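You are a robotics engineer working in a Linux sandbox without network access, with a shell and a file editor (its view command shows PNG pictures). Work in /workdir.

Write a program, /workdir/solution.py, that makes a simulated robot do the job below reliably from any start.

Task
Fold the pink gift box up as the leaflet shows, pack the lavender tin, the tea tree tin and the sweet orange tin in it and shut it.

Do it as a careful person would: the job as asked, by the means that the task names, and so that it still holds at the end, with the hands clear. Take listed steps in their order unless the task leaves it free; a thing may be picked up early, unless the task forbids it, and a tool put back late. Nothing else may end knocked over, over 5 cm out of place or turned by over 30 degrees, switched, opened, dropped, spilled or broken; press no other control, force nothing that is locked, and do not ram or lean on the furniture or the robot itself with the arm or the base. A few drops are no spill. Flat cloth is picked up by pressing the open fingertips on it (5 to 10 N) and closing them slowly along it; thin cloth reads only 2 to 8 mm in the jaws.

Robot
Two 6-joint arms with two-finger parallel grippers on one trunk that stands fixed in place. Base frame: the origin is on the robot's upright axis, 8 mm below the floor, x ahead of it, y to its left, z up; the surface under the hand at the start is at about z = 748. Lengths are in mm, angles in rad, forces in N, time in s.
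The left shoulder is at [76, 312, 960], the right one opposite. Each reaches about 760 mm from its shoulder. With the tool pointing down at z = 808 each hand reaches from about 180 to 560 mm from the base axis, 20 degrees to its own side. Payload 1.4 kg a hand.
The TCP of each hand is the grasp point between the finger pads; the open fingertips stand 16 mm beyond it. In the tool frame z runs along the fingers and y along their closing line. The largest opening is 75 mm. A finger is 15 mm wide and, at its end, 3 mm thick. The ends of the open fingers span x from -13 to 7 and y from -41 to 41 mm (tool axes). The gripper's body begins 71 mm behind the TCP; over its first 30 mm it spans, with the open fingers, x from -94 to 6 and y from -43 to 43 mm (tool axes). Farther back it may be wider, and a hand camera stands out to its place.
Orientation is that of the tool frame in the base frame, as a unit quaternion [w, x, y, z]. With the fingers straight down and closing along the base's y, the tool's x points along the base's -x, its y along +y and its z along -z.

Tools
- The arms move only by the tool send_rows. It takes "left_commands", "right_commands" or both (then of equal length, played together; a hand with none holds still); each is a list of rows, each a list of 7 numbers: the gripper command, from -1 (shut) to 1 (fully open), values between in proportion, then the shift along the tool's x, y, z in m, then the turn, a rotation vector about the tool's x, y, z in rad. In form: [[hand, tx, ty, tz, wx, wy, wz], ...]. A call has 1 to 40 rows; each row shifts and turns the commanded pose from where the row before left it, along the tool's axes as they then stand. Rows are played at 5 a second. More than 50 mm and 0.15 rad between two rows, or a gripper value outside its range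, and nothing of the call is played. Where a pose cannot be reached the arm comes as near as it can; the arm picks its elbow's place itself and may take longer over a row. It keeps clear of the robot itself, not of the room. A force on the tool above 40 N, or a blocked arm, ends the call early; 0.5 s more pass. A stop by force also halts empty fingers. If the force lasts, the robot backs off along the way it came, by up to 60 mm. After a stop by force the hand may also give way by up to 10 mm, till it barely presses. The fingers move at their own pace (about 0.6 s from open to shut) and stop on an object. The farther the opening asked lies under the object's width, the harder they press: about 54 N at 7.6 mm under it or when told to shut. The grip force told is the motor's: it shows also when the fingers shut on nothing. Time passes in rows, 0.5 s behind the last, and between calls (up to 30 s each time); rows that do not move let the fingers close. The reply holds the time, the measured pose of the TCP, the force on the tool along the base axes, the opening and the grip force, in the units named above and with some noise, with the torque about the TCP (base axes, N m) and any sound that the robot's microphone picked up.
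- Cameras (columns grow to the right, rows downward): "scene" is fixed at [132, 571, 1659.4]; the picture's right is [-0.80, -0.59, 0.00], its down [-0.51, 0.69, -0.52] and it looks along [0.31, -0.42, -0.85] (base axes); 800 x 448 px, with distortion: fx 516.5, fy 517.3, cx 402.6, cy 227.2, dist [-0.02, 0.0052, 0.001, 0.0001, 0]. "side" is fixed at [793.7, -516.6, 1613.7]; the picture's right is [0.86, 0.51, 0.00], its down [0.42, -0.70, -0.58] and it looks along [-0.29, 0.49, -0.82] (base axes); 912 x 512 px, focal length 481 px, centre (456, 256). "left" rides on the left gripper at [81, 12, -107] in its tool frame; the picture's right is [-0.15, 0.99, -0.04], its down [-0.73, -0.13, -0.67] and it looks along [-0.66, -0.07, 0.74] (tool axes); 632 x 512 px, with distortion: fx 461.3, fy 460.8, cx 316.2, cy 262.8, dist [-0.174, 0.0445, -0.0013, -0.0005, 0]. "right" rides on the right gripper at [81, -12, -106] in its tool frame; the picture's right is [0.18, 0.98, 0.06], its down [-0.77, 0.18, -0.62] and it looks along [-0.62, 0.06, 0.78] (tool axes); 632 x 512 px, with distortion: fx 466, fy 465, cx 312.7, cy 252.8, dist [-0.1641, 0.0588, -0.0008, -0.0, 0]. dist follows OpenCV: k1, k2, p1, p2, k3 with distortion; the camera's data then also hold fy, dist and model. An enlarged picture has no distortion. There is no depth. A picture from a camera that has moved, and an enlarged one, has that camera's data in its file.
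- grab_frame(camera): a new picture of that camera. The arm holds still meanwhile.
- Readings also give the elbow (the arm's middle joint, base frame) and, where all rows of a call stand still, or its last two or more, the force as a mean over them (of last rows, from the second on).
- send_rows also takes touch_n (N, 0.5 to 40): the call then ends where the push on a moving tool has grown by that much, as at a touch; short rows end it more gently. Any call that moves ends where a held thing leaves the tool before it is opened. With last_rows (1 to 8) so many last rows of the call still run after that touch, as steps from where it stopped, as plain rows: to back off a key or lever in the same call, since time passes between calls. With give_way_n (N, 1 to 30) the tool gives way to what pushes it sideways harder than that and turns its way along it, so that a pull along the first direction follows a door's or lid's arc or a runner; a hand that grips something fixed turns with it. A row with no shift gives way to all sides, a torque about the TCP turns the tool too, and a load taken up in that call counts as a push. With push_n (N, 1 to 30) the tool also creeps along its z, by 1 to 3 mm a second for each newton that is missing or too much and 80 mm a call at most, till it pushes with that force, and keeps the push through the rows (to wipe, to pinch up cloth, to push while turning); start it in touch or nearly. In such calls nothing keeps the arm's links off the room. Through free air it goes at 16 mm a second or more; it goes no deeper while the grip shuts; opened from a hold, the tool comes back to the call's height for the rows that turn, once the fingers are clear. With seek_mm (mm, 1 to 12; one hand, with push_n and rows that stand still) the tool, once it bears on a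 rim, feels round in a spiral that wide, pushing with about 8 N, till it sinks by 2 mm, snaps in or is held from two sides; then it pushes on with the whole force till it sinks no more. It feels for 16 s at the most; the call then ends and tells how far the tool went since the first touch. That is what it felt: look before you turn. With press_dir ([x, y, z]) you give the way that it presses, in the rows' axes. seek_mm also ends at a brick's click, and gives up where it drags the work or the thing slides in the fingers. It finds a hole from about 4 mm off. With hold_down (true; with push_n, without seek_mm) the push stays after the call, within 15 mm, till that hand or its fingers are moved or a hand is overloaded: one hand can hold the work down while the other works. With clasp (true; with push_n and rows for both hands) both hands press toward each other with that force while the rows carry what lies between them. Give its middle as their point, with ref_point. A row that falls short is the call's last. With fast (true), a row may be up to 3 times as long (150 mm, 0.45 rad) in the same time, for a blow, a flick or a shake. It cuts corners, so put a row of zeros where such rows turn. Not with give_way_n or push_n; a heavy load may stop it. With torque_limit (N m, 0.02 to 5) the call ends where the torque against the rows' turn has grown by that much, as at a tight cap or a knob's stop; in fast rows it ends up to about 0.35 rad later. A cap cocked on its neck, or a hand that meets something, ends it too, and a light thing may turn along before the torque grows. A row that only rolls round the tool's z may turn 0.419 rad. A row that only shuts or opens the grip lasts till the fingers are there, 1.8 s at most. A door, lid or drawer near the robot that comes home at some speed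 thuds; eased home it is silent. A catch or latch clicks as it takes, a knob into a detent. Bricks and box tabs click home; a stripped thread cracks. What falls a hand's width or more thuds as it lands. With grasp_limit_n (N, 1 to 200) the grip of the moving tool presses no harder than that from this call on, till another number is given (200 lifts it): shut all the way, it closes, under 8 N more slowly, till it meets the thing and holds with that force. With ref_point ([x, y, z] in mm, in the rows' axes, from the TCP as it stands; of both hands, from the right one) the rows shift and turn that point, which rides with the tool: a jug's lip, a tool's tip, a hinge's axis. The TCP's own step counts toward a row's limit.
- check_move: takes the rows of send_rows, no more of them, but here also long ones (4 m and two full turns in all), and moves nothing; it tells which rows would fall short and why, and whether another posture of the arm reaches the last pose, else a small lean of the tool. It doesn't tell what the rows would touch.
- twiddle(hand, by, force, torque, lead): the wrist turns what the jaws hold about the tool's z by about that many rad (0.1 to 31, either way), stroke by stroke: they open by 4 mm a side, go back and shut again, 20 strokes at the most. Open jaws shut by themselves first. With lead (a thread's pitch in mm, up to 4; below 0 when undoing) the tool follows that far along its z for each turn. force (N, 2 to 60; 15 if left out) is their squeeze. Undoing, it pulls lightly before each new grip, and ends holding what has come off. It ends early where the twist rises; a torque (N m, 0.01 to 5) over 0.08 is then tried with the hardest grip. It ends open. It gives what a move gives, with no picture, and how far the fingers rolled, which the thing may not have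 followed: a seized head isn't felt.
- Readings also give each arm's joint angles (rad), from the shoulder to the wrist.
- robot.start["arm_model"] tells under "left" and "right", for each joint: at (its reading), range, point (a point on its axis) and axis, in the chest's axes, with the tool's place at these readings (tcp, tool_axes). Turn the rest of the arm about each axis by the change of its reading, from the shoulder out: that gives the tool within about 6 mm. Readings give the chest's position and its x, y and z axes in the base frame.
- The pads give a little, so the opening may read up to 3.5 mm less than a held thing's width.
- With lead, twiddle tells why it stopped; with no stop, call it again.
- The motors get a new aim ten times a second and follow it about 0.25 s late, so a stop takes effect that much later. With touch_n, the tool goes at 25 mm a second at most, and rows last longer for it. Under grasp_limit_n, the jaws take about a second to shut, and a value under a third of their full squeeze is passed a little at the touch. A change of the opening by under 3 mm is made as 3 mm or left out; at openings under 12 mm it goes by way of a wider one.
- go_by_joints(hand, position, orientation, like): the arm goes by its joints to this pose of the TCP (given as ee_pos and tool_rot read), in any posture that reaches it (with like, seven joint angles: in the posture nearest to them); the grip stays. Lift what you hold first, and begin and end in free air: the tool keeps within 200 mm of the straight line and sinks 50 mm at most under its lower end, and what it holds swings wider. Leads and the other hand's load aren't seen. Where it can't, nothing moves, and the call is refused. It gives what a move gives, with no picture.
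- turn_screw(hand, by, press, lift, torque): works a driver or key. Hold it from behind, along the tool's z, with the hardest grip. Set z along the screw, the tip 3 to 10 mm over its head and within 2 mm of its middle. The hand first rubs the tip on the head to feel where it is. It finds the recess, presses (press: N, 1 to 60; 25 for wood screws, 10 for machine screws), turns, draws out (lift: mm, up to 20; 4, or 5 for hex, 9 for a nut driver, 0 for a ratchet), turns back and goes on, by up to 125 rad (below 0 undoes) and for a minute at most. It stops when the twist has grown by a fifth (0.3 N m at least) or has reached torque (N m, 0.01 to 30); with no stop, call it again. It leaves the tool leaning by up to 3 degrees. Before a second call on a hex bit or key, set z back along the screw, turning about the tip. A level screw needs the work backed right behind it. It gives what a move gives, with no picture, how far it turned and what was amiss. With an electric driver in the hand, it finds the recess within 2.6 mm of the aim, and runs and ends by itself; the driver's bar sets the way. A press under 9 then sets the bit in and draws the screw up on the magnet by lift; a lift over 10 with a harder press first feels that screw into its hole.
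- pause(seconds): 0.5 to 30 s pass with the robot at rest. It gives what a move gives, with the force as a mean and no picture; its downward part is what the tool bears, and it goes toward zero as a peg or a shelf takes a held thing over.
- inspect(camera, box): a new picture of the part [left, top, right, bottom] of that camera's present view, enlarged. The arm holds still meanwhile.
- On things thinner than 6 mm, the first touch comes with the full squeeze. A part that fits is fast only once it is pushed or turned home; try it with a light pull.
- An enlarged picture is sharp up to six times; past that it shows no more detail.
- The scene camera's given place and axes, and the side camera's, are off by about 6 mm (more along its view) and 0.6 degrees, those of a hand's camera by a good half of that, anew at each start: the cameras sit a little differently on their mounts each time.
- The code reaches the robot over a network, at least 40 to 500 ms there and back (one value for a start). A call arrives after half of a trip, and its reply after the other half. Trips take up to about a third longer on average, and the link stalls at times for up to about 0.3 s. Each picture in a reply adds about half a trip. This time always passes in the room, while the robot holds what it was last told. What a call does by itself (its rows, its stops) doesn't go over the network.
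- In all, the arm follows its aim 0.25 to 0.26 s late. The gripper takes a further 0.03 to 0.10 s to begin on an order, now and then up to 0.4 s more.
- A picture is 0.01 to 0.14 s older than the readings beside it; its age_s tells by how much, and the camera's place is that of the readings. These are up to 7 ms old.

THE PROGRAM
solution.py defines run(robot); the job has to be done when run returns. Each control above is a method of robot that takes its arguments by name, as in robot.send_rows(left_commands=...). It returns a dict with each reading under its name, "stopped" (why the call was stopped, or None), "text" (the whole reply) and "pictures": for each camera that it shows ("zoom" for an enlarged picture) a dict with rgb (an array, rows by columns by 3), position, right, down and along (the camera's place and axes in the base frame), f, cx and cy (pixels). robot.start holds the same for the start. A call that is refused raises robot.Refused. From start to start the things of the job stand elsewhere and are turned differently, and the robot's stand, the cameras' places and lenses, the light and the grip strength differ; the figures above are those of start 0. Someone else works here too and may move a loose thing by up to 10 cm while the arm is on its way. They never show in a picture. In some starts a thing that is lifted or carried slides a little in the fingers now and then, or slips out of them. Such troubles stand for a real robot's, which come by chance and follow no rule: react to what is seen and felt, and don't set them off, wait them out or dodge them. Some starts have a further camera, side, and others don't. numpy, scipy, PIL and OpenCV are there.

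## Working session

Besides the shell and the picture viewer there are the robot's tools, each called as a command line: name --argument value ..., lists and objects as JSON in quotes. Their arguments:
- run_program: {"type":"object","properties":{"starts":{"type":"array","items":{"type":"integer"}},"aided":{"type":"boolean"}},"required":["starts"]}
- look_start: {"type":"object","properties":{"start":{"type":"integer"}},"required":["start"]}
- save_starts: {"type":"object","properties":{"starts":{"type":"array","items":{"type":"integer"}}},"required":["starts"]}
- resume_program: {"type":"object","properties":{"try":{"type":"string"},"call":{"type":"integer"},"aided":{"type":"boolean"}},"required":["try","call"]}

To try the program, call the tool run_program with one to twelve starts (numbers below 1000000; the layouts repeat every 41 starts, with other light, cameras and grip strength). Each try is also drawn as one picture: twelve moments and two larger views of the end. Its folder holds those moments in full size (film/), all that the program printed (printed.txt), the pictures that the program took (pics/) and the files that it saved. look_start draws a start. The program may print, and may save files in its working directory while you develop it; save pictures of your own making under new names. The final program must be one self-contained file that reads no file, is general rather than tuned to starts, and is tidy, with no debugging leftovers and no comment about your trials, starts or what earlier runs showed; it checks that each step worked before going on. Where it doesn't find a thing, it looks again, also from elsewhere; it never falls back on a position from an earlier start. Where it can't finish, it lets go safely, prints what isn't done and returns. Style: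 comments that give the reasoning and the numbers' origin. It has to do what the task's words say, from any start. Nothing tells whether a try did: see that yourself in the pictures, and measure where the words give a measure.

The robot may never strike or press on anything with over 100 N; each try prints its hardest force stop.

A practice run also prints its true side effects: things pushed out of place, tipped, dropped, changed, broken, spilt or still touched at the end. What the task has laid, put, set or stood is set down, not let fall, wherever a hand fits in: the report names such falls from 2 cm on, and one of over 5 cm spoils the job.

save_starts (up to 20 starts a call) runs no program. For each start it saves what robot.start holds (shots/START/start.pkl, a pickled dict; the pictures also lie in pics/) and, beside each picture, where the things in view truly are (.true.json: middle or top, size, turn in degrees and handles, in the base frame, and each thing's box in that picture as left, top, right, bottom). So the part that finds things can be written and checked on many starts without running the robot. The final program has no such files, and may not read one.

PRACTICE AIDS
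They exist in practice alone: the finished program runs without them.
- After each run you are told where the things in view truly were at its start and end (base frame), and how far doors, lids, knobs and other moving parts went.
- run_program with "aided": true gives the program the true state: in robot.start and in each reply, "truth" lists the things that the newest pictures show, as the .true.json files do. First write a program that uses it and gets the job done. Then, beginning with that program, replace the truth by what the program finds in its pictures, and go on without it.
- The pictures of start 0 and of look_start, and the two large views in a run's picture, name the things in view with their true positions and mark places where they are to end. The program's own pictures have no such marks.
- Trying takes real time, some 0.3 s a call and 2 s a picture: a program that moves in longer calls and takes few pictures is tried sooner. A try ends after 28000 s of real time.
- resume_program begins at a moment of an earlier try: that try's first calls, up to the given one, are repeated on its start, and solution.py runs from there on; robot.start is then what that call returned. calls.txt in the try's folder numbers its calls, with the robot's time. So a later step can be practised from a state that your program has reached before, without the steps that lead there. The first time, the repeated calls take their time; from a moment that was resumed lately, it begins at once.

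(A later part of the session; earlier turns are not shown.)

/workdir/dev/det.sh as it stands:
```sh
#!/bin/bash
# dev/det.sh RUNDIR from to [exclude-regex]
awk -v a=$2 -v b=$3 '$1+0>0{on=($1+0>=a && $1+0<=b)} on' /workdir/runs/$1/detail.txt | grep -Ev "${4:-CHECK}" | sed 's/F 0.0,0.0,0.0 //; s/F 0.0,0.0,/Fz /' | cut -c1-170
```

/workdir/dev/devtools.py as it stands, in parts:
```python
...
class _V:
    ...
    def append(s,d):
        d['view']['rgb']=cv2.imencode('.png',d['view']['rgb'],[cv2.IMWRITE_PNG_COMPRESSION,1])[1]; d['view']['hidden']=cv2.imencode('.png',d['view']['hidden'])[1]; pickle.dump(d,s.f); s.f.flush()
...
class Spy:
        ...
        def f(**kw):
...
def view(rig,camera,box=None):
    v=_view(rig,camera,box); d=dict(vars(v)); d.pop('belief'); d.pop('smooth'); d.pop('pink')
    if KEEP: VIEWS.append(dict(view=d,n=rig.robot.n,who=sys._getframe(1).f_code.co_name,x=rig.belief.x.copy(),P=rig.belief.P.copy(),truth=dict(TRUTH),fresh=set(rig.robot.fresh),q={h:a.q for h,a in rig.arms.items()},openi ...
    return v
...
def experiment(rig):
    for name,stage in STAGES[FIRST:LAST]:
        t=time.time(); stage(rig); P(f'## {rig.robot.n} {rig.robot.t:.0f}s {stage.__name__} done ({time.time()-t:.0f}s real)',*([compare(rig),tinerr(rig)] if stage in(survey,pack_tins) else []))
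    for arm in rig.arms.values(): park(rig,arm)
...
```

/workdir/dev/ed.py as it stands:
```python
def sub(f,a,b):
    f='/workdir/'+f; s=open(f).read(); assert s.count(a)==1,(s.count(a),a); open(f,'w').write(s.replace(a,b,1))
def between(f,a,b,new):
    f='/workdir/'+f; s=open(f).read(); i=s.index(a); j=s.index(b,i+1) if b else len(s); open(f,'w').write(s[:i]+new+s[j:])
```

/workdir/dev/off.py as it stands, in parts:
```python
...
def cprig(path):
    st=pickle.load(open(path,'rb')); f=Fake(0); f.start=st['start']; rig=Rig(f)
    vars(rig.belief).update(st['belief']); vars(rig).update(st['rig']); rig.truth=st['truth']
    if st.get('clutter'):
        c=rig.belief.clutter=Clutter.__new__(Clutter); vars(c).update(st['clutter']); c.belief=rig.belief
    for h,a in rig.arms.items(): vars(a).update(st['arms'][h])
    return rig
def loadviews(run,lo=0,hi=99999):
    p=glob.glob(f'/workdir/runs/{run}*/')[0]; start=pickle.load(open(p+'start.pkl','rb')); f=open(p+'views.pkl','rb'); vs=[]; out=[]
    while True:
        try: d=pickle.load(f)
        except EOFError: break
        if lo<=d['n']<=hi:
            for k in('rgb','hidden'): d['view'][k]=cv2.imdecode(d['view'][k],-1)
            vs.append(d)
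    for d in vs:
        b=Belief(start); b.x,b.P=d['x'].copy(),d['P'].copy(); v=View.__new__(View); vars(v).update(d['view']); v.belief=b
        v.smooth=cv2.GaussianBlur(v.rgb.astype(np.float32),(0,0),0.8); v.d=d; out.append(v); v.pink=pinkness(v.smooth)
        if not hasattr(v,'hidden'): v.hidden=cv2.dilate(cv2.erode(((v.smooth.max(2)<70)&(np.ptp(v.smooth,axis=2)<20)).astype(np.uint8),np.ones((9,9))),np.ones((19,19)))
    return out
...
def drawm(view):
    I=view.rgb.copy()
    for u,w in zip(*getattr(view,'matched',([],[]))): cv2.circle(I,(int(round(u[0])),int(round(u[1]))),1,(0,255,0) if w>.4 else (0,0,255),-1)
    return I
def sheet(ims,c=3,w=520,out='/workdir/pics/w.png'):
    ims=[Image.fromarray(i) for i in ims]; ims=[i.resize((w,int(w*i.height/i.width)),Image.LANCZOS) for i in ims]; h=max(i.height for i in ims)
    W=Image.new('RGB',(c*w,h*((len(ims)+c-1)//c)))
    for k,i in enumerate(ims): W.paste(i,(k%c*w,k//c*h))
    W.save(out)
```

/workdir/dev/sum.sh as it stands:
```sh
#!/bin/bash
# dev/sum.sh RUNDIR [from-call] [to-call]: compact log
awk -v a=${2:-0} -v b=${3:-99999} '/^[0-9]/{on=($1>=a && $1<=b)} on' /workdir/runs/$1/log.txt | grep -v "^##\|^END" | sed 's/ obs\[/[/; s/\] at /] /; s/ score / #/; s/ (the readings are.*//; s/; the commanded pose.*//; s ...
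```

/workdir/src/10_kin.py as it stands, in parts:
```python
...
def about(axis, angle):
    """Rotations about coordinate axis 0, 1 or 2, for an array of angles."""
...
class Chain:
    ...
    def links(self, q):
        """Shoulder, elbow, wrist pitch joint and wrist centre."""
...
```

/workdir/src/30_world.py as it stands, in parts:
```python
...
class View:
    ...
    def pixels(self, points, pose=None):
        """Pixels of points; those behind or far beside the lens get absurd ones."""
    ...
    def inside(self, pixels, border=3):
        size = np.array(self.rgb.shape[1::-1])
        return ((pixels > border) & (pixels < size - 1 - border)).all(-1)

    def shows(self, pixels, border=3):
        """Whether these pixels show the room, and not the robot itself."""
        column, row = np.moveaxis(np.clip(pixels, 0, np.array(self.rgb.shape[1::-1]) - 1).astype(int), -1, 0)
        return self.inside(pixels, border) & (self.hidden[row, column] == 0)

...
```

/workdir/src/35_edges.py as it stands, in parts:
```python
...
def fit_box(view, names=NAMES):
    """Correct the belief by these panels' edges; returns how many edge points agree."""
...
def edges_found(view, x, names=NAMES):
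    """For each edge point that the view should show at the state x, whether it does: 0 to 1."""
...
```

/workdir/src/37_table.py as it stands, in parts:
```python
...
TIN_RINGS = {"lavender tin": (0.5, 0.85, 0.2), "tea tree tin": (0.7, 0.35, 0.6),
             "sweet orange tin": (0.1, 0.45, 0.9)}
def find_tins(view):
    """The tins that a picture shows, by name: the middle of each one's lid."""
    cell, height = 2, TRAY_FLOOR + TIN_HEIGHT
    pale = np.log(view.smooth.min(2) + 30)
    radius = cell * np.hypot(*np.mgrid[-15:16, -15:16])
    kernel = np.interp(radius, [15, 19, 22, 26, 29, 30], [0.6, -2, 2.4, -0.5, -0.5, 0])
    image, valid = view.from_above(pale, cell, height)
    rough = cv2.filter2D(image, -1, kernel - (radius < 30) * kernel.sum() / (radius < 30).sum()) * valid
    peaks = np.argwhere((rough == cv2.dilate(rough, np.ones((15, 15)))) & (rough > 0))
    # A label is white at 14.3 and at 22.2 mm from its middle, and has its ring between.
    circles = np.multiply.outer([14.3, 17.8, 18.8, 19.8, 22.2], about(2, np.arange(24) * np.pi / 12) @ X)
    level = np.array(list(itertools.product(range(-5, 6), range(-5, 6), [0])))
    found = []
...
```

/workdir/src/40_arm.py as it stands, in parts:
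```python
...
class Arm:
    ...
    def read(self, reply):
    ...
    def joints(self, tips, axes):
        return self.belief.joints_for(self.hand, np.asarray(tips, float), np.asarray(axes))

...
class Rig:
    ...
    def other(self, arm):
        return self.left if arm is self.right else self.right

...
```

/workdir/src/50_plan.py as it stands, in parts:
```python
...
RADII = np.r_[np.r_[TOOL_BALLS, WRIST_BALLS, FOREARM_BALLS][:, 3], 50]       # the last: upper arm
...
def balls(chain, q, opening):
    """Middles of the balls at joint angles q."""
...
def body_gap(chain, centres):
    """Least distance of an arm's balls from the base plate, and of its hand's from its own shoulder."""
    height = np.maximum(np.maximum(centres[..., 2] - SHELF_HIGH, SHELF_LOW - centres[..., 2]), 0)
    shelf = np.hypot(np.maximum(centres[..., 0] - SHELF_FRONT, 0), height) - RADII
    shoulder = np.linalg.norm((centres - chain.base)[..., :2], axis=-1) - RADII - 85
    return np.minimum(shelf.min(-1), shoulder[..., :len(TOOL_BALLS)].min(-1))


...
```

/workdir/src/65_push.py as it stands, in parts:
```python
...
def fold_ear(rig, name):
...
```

```bash
cd /workdir && sed -n '66,136p' src/70_front.py; dev/sum.sh 094_start18 540 600 | cut -c1-170; for s in 5 12 18; do awk '/click, click/{on=1} on&&/^evidence/{printf "%s ", $0; if(++n==3) exit}' runs/094_start$s/detail.txt; echo; done; grep -n "^def " dev/off.py | tail -3
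```

```text
def caught(top):
    """With the tabs in their slots, the front and all that it holds can stand in one way only."""
    return {name: ({"top": top, "inner": 180 - top}.get(name, 90), int(name == "front"))
            for name in carried("front") + ["front ear+", "front ear-", "side+", "side-"]}


SPRUNG = {"front": (52, 6), "top": (50, 0), "inner": (52, 18)}
RAISED = {"front": (40, 15), "inner": (28, 10)}


def roll_front(rig):
    belief = rig.belief
    choices = list(itertools.product(rig.arms.values(), (-55, -20, 20, 55), (1, -1), rad([-30, -15, 0, 15, 30])))
    ways = [roll_way(*choice) for choice in choices]
    card = np.r_[belief.card(), belief.card(["inner"], dict(front=np.pi / 2, top=np.pi / 2, inner=0))]
    spots = grid((-55, -28, 0, 28, 55), (8, 22))
    score, number, spot, axes = plan_pair(rig, ways, spots, 0.02 * np.abs(spots[:, 0]), card)
    yield score
    arm = ways[number].arm
    park(rig, arm)
    hold(rig, rig.other(arm), spot, axes, HOLD)
    come_over(rig, arm, ways[number].tips[0], ways[number].axes[0], ways[number].opening[0])
    glance(rig, arm)
    way = roll_way(*choices[number])
    sink(rig, arm, way.tips[0], way.axes[0])
    belief.doubt(["front ear+", "front ear-", "side+", "side-"], 3)
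    belief.outcomes = [caught(77), SPRUNG, RAISED, {"inner": (30, 15)}]
    rig.clicked = False
    follow(rig, way, grasp_limit_n=200)
    # Pinched flat, the wall has its tabs over their slots, and the inner pad's friction drags them in.
    # A pull outward gives that pad the greater share.
    rig.move(arm, [arm.goal] * 2, None, 6.9)      # eases the squeeze to about 19 N, which lets the pads slide
    (tip, axes), outward = arm.pose(), -belief.box_pose()[1] @ Y
    for force, depth in ((12, 0), (18, 0), (22, 1), (25, 2), (27, 3), (29, 4)):
        if not rig.clicked:
            shove(rig, arm, arm.line([(tip - depth * Z, axes)] * 2), force * (0.2 * outward - Z))
    arm.goal = arm.q + arm.slack()
    shove(rig, arm, [arm.goal] * 3, np.outer([0.6, 0.25, 0], arm.force))
    # Should the tabs not have caught, the front needs the whole opening to spring out in.
    (tip, axes), openings = arm.pose(arm.goal), np.linspace(15, FULL_OPENING, 6)
    rig.move(arm, arm.joints(tip + np.outer(openings / 5, outward), axes)[0], None, openings)
    park(rig, arm)
    let_go(rig, rig.other(arm))


def press_front(rig):
    """Push the tabs deeper with the shut fingers, set across the wall's top so that they cannot slip off."""
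    belief = rig.belief
    spots = grid((-50, -25, 0, 25, 50), [5.5 - WALL_Y]) + (TOP_Y - WALL_Y + 1.5) * Z
    turns = [belief.box_pose()[1] @ about(1, lean) @ frame(-Z, about(2, twist) @ Y)
             for lean in rad([-15, 0, 15]) for twist in rad([-25, 0, 25, 155, 180, 205])]
    choices = list(itertools.product(rig.arms.values(), spots, turns))
    scores = [worth(leeway(arm, belief.on_panel("floor", spot), axes, -PRESS * Z)[0]) - 60 * (1 + axes[2, 2])
              for arm, spot, axes in choices]
    yield max(scores)
    arm, spot, axes = choices[np.argmax(scores)]
    park(rig, rig.other(arm))
    hold(rig, arm, spot, axes, 14)
    rig.move(arm, [arm.goal] * 12, np.outer(np.r_[17:PRESS:3, [PRESS] * 9], -Z))
    belief.outcomes = [caught(90), SPRUNG]
    let_go(rig, arm)


def front_stands(belief):
    """Unless the tabs hold it, the front wall springs back to about 50 degrees."""
    return belief.angles()["front"] > rad(80)


def inner_height(belief):
    return belief.on_panel("inner", -163 * Y)[2] - belief.table()

552 PRESS_FRONT #22 [12] 369,-93,189 front=37/89 top=50/90 inner=94/90
584 ROLL_FRONT #22 [4] 370,-92,188 front=89 top=77/88 inner=103/92
evidence [337, 359, 338, 278] evidence [318] evidence [343, 331, 335, 329] 
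evidence [358, 367, 345, 285] evidence [365, 387, 364, 384] evidence [420] 
evidence [370, 320, 338, 290] evidence [347, 348] evidence [351] 
38:def P(*a): pass
40:def drawm(view):
44:def sheet(ims,c=3,w=520,out='/workdir/pics/w.png'):
```

```bash
cd /workdir/dev && sed -n 40,48p off.py | cut -c1-220; grep -n "def pinkness" -A8 ../src/30_world.py; cat > q3.py <<'EOF'
from off import *
vs=loadviews('094_start12',585,597)+loadviews('094_start18',570,585)
print([(v.d['n'],v.camera) for v in vs])
sheet([v.rgb for v in vs[:6]],3,420)
EOF
python3 q3.py
```

```text
def drawm(view):
    I=view.rgb.copy()
    for u,w in zip(*getattr(view,'matched',([],[]))): cv2.circle(I,(int(round(u[0])),int(round(u[1]))),1,(0,255,0) if w>.4 else (0,0,255),-1)
    return I
def sheet(ims,c=3,w=520,out='/workdir/pics/w.png'):
    ims=[Image.fromarray(i) for i in ims]; ims=[i.resize((w,int(w*i.height/i.width)),Image.LANCZOS) for i in ims]; h=max(i.height for i in ims)
    W=Image.new('RGB',(c*w,h*((len(ims)+c-1)//c)))
    for k,i in enumerate(ims): W.paste(i,(k%c*w,k//c*h))
    W.save(out)
250:def pinkness(rgb):
251-    """Blue and red against green, for the light there is: about 0.3 more on the card than on wood or grey."""
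252-    return rgb @ np.float32([0.6, -1.6, 1]) / (0.7 * cv2.blur(rgb.max(2), (41, 41)) + 12)
[(594, 'right'), (595, 'scene'), (576, 'right'), (577, 'scene'), (582, 'right'), (583, 'scene')]
```

View /workdir/pics/w.png

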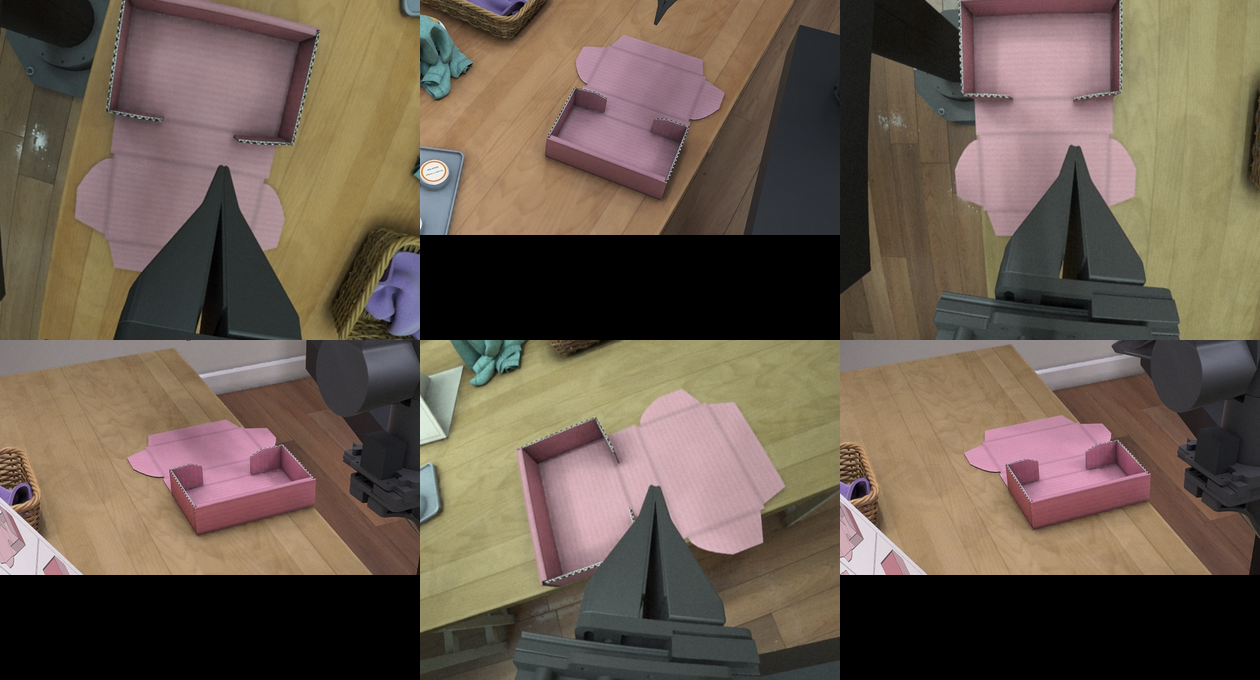

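```bash
cd /workdir/dev && cat > q3.py <<'EOF'
from off import *
a=[v for v in loadviews('094_start0',76,160) if v.d['who']=='glance']
ims=[]
for v in a[:1]+a[-1:]:
    v.belief.x,v.belief.P=v.d['x'].copy(),v.d['P'].copy(); f0=edges_found(v,v.belief.x); n=fit_box(v); f=edges_found(v,v.belief.x); print(v.d['n'],n,len(f),f0.mean(),f.mean()); ims.append(drawm(v))
ims.append(np.dstack([np.clip(a[0].pink*400+100,0,255).astype(np.uint8)]*3))
for r in ('13','14','1'):
    t=[v for v in loadviews(f'094_start{r}/'[:-1] if r!='1' else '094_start1/../094_start1',850,1300) if v.d['who']=='pack_tin'] if r!='1' else []
    print(r,[(v.d['n'],[k[:3] for k in find_tins(v)]) for v in t][:4])
    if t: ims.append(t[1].rgb)
sheet(ims,3,420)
EOF
python3 q3.py; cd ..; dev/det.sh 094_start0 150 168 | cut -c1-150
```

```text
81 157.04776117354223 178 0.08566163 0.26996487
151 158.0221461552878 179 0.11716816 0.45281836
13 [(879, ['tea', 'lav']), (940, ['swe']), (965, ['swe']), (990, ['swe'])]
14 [(950, []), (981, []), (1012, []), (1043, [])]
1 []
151 glance r 3.5,-1.9,-1.4
153 sink r -112,0.5,13 err -0.1,0.6,1.0 |2| 
155 land r -112,0.2,1.0 err 0.1,0.3,0.9 Fz -2.5 |4| 
157 land r -112,0.6,0.8 err 0.1,0.7,0.6 Fz -5.0 |9| 
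159 pry r -113,-0.4,0.7 err -1.3,-1.0,-0.0 Fz -24 |26| 
161 pry r -110,0.0,0.1 err -1.1,-0.5,-0.7 F 6.5,0.0,-24 |23| open 71.3 8.1 box=[416, -133, 750],223,t0
163 pry r -64,-4.4,3.7 err 35,-4.9,-18 F 6.5,0.0,-22 |22| open 9.4 0.0 box=[404, -147, 750],223,t0
164 240s == dwell box=[404, -146, 750],223,t0
166 pry r -96,-1.3,5.3 err 1.4,3.0,-0.9 |6| box=[405, -146, 750],223,t0
evidence [283]
```

View /workdir/pics/w.png

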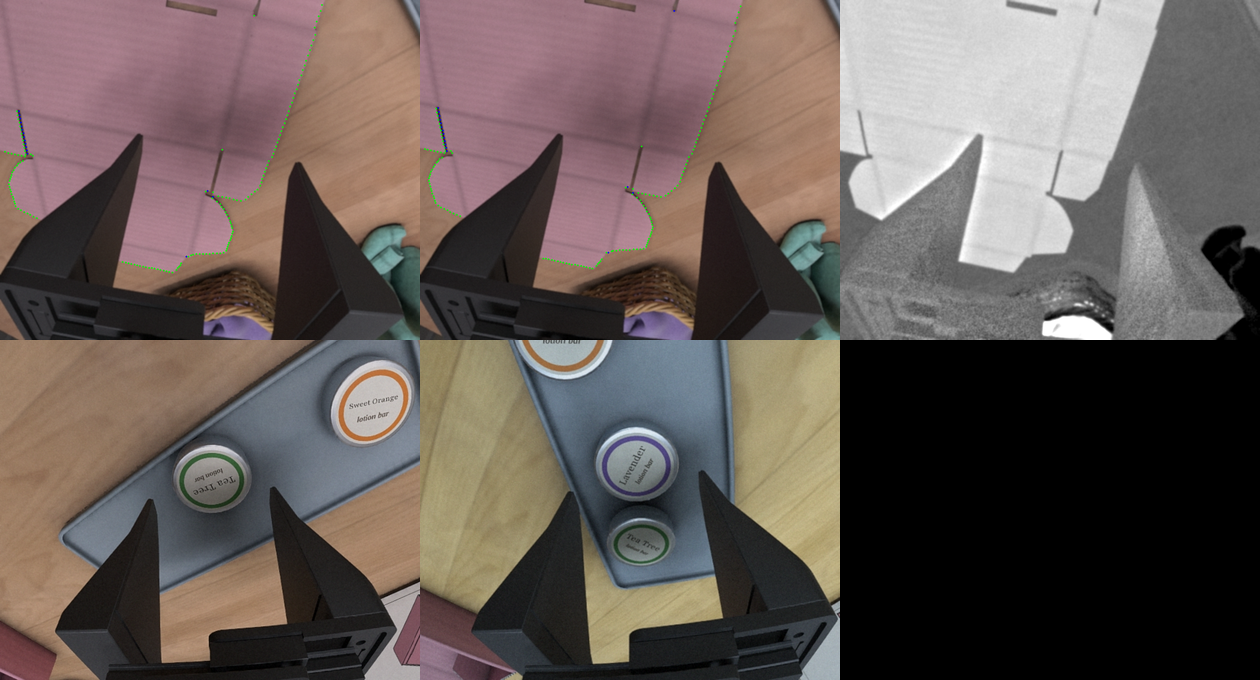

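```bash
cd /workdir && python3 - <<'EOF'
import sys; sys.path.insert(0,'/workdir/dev')
from ed import *
sub('dev/off.py',"p=glob.glob(f'/workdir/runs/{run}*/')[0]","p=f'/workdir/runs/{run}/'")
sub('src/37_table.py','    pale = np.log(view.smooth.min(2) + 30)\n','    pale = np.log(view.smooth.min(2) + 15) - 0.8 * np.log(view.smooth.max(2) + 15)      # alike in light and shade\n')
EOF
cd dev; cat > q2.py <<'EOF'
from off import *
src=open('/workdir/src/37_table.py').read(); fs={}
for k,s in {'old':src.replace('+ 15) - 0.8 *','+ 30) - 0 *'),'.6':src.replace('- 0.8 *','- 0.6 *'),'.8':src,'1':src.replace('- 0.8 *','- 1 *')}.items():
    exec(s); fs[k]=find_tins
st={k:{w:[0,0,0,[]] for w in('pack_tin','look_at')} for k in fs}
for r,lo,hi in [(13,860,1130),(14,930,1050),(1,900,1160),(0,50,76),(5,50,76),(12,50,76),(17,50,76),(18,50,76)]:
    vs=[v for v in loadviews(f'094_start{r}',lo,hi) if v.d['who'] in('pack_tin','look_at')]
    vs=[v for i,v in enumerate(vs) if v.d['who']=='pack_tin' or lo<100 or i%3==0]
    for v in vs:
        g=v.belief.x[v.belief.at['box']][:3]-v.d['tbox'][:3]; T={n:np.array(v.d['truth'][n]['centre'])+[0,0,8.5]+g for n in TIN_RINGS}
        vis=[n for n in T if n in v.d['fresh'] and v.inside(v.pixels(T[n]+20*about(2,np.arange(8)*.785)@X)).all() and v.shows(v.pixels(T[n]+12*about(2,np.arange(8)*.785)@X)).all()]
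        for k,f in fs.items():
            s=st[k][v.d['who']]; o=f(v); s[0]+=len(vis); s[1]+=sum(n in o for n in vis)
            for n,p in o.items():
                if np.linalg.norm(p-T[n])>15: s[2]+=1
                else: s[3].append(p-T[n])
for k in st:
    for w,s in st[k].items(): print(k,w,'vis',s[0],'hit',s[1],'false',s[2],np.mean(s[3],0),np.std(s[3],0))
EOF
time python3 q2.py
```

```text
old pack_tin vis 30 hit 14 false 0 [-0.05  1.53 -0.22] [1.18 1.64 1.24]
old look_at vis 50 hit 47 false 0 [0.16 1.89 0.19] [1.68 1.18 2.12]
.6 pack_tin vis 30 hit 25 false 0 [ 0.43  1.29 -0.85] [1.3  1.21 2.  ]
.6 look_at vis 50 hit 48 false 0 [0.11 1.75 0.29] [1.67 1.18 1.84]
.8 pack_tin vis 30 hit 29 false 0 [ 0.28  1.24 -0.93] [1.19 1.08 2.  ]
.8 look_at vis 50 hit 49 false 0 [0.09 1.69 0.35] [1.69 1.25 1.82]
1 pack_tin vis 30 hit 28 false 0 [-0.4   1.68  0.56] [0.96 0.81 0.81]
1 look_at vis 50 hit 47 false 0 [0.06 1.76 0.45] [1.7  1.35 1.68]
real	0m32.658s
user	0m32.321s
sys	0m0.196s
```

```bash
cd /workdir && sed -i 's/- 0.8 \* np.log(view.smooth.max/- 0.88 * np.log(view.smooth.max/' src/37_table.py; n=$(grep "PACK_TIN sweet" runs/094_start13/log.txt | tail -1 | cut -d' ' -f1); dev/det.sh 094_start13 $n $((n+26)) "evid" | cut -c1-120; cd dev; cat > q3.py <<EOF
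from off import *
for v in loadviews('094_start13',$n,$n+32):
    t=v.d['truth']; print(v.d['n'],v.d['who'],[(t[k]['centre'],t[k].get('tilt')) for k in TIN_RINGS][2],{k[:3]:np.round(p) for k,p in find_tins(v).items()})
EOF
python3 q3.py; cd ..; dev/sum.sh 094_start17 | cut -c1-130 | head -22
```

```text
1123 PACK_TIN sweet orange tin score 13
1127 sink l 84,-504,46 err -0.2,1.3,-0.7 |3| open 64.3 0.1 
1130 pack_tin l 84,-504,9.0 err 1.3,0.7,-0.7 |2| open 64.3 0.1 
1132 shut l 84,-504,9.0 err 0.8,1.3,-0.7 |2| open 49.4 26.2 
1136 pack_tin l -25,1.3,60 err -4.4,-2.3,0.4 |8| open 49.4 26.0 
1138 pack_tin l -26,2.1,30 err -4.9,-1.6,0.7 |1| open 49.4 26.5 
1140 pack_tin l -25,2.8,21 err -7.6,-1.9,16 |9| open 49.4 26.5 
1142 pack_tin l -25,3.8,18 err -8.2,-0.9,14 |7| open 59.2 0.0 
1144 pack_tin l -21,1.8,29 err -3.9,-3.0,-2.3 |4| open 59.2 0.1 
1128 pack_tin ([330.0, 430.0, 761.0], 0) {'swe': array([324., 432., 767.])}
1151 look_at ([407.0, -78.0, 769.0], 30) {'lav': array([441., -77., 760.]), 'swe': array([400., -75., 760.]), 'tea': array([331., -73., 763.])}
1152 close_up ([407.0, -78.0, 769.0], 30) {'tea': array([331., -75., 764.]), 'lav': array([440., -80., 765.])}
1155 look_at ([407.0, -78.0, 769.0], 30) {'swe': array([399., -77., 766.]), 'tea': array([331., -74., 764.])}

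86 RAISE_PANEL s- 163 #18 [10] 313,-322,170
119 RAISE_PANEL s- 163 #17 [4] 302,-320,171 s-=29^56
146 RAISE_PANEL s- 163 #12 [4] 300,-318,170 s-=84^136
171 CARRY 345,-330,170 #23 [4] 343,-328,170
190 RAISE_PANEL s- 172 #17 [4] 335,-327,171 s-=95^145 fe-=-43/-42 be-=-42
215 CARRY 365,-345,158 #18 [4] 363,-346,158
234 RAISE_PANEL s+ 163 #14 [4] 370,-349,158 s+=25
259 RAISE_PANEL s+ 163 #17 [4] 370,-348,158 s+=81^119
284 RAISE_PANEL s+ 173 #19 [4] 372,-348,158 s+=94^145 fe+=-43 be+=-42
309 FOLD_EAR fe+ #-7 [8] 373,-348,158 s+=84 fe+=89
356 CARRY 335,-345,174 #18 [4] 335,-344,174
375 FOLD_EAR fe- #7 [8] 345,-344,179 s-=81 fe-=81^90
424 CARRY 365,-300,174 #19 [4] 360,-306,174
441 FOLD_EAR be+ #4 TROUBLE right hand would fall short: row 6, 7 (row 6: the arm would meet the robot's body; short by 12.0 mm an
473 FOLD_EAR be+ #5 TROUBLE right hand would fall short: row 6, 7 (row 6: the arm would meet the robot's body; short by 12.0 mm an
505 FOLD_EAR be+ #5 TROUBLE right hand would fall short: row 6, 7 (row 6: the arm would meet the robot's body; short by 12.0 mm an
537 FOLD_EAR be+ #5 TROUBLE right hand would fall short: row 6, 7 (row 6: the arm would meet the robot's body; short by 12.0 mm an
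```

```bash
cd /workdir && grep TROUBLE runs/094_start17/log.txt | head -1 | grep -o "\['attempt.*"; dev/det.sh 094_start17 452 460 "evid|TROUBLE" | cut -c1-120; grep -n "def put" -A4 src/30_world.py; grep -n "self.tins\|self.outcomes" src/30_world.py; cd dev; cat > q3.py <<EOF
from off import *
rig=cprig('/workdir/runs/094_start17/cp_473.pkl'); b=rig.belief
g=fold_ear(rig,'back ear+'); print(next(g)); L=g.gi_frame.f_locals; w=L['ways'][L['number']]; a=w.arm; print(a.hand,np.degrees(L['choices'][L['number']][2]),np.degrees(L['choices'][L['number']][3][[0,-1]]))
for i in (0,5,6,9):
    q=a.joints(w.tips[i],w.axes[i])[0]; c=balls(a.chain,q,0); k=np.argmin(np.linalg.norm((c-a.chain.base)[:18,:2],axis=1)); j=np.argmin(c[:18,0]-RADII[:18]); print(i,q,body_gap(a.chain,c).round(),k,c[k].round(),j,c[j].round())
print(a.chain.base,rig.other(a).hand,L['spot'],L['axes'][:,2],a.chain.links(q).round())
EOF
python3 q3.py
```

```text
['attempt', 'perform', 'perform', 'spy', 'fold_ear', 'sink', 'travel', 'move', 'play', 'play']
452 land l -73,-143,4.5 err 1.8,-0.2,0.8 Fz -5.0 |7| 
454 hold l -73,-142,5.5 err -0.3,1.3,1.1 Fz -12 |14| 
457 glance r 2.1,1.1,0.0
458 sink r 116,102,116 err -0.0,0.2,2.3 |2| open 63.5 0.2 
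460 lift_off r 116,102,118 err -0.0,-0.1,1.7 |2| open 63.5 0.2 
77:    def put(self, place):
78-        self.x[self.at["box"][[0, 1, 3]]] = place
79-
80-    def box_pose(self, x=None):
81-        box = (self.x if x is None else x)[self.at["box"]]
36:        self.clutter, self.tins = None, {}
37:        self.outcomes = []      # ways that the last step may have ended: {crease: (degrees, give or take)}
5.189764425094722
right -12.000000000000002 [-19.93 158.  ]
0 [-0.53 -0.02  2.65  0.42  0.2   1.52] 18.0 8 [ 213. -368.  871.] 12 [ 177. -435.  886.]
5 [-0.42  0.09  2.54  0.27  0.12  0.65] 44.0 6 [ 225. -296.  881.] 6 [ 225. -296.  881.]
6 [-0.38  0.1   2.52  0.26  0.09  0.49] 34.0 6 [ 215. -302.  880.] 6 [ 215. -302.  880.]
9 [-0.27  0.12  2.5   0.23  0.    0.03] 15.0 6 [ 194. -332.  880.] 6 [ 194. -332.  880.]
[  60.1 -299.9  960. ] left [ -70.  -145.     1.4] [ 0.13 -0.57 -0.81] [[  79. -305.  960.]
 [ 111. -314. 1222.]
 [ 279. -359. 1039.]
 [ 299. -365.  968.]]
```

```bash
cd /workdir && wc -l src/*.py
```

```text
   126 src/10_kin.py
   118 src/20_box.py
   252 src/30_world.py
   227 src/35_edges.py
   101 src/37_table.py
   212 src/40_arm.py
   234 src/50_plan.py
   152 src/55_look.py
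   135 src/60_fold.py
   110 src/65_push.py
   136 src/70_front.py
   148 src/75_carry.py
   147 src/78_tins.py
   210 src/80_lid.py
   147 src/90_main.py
  2455 total
```

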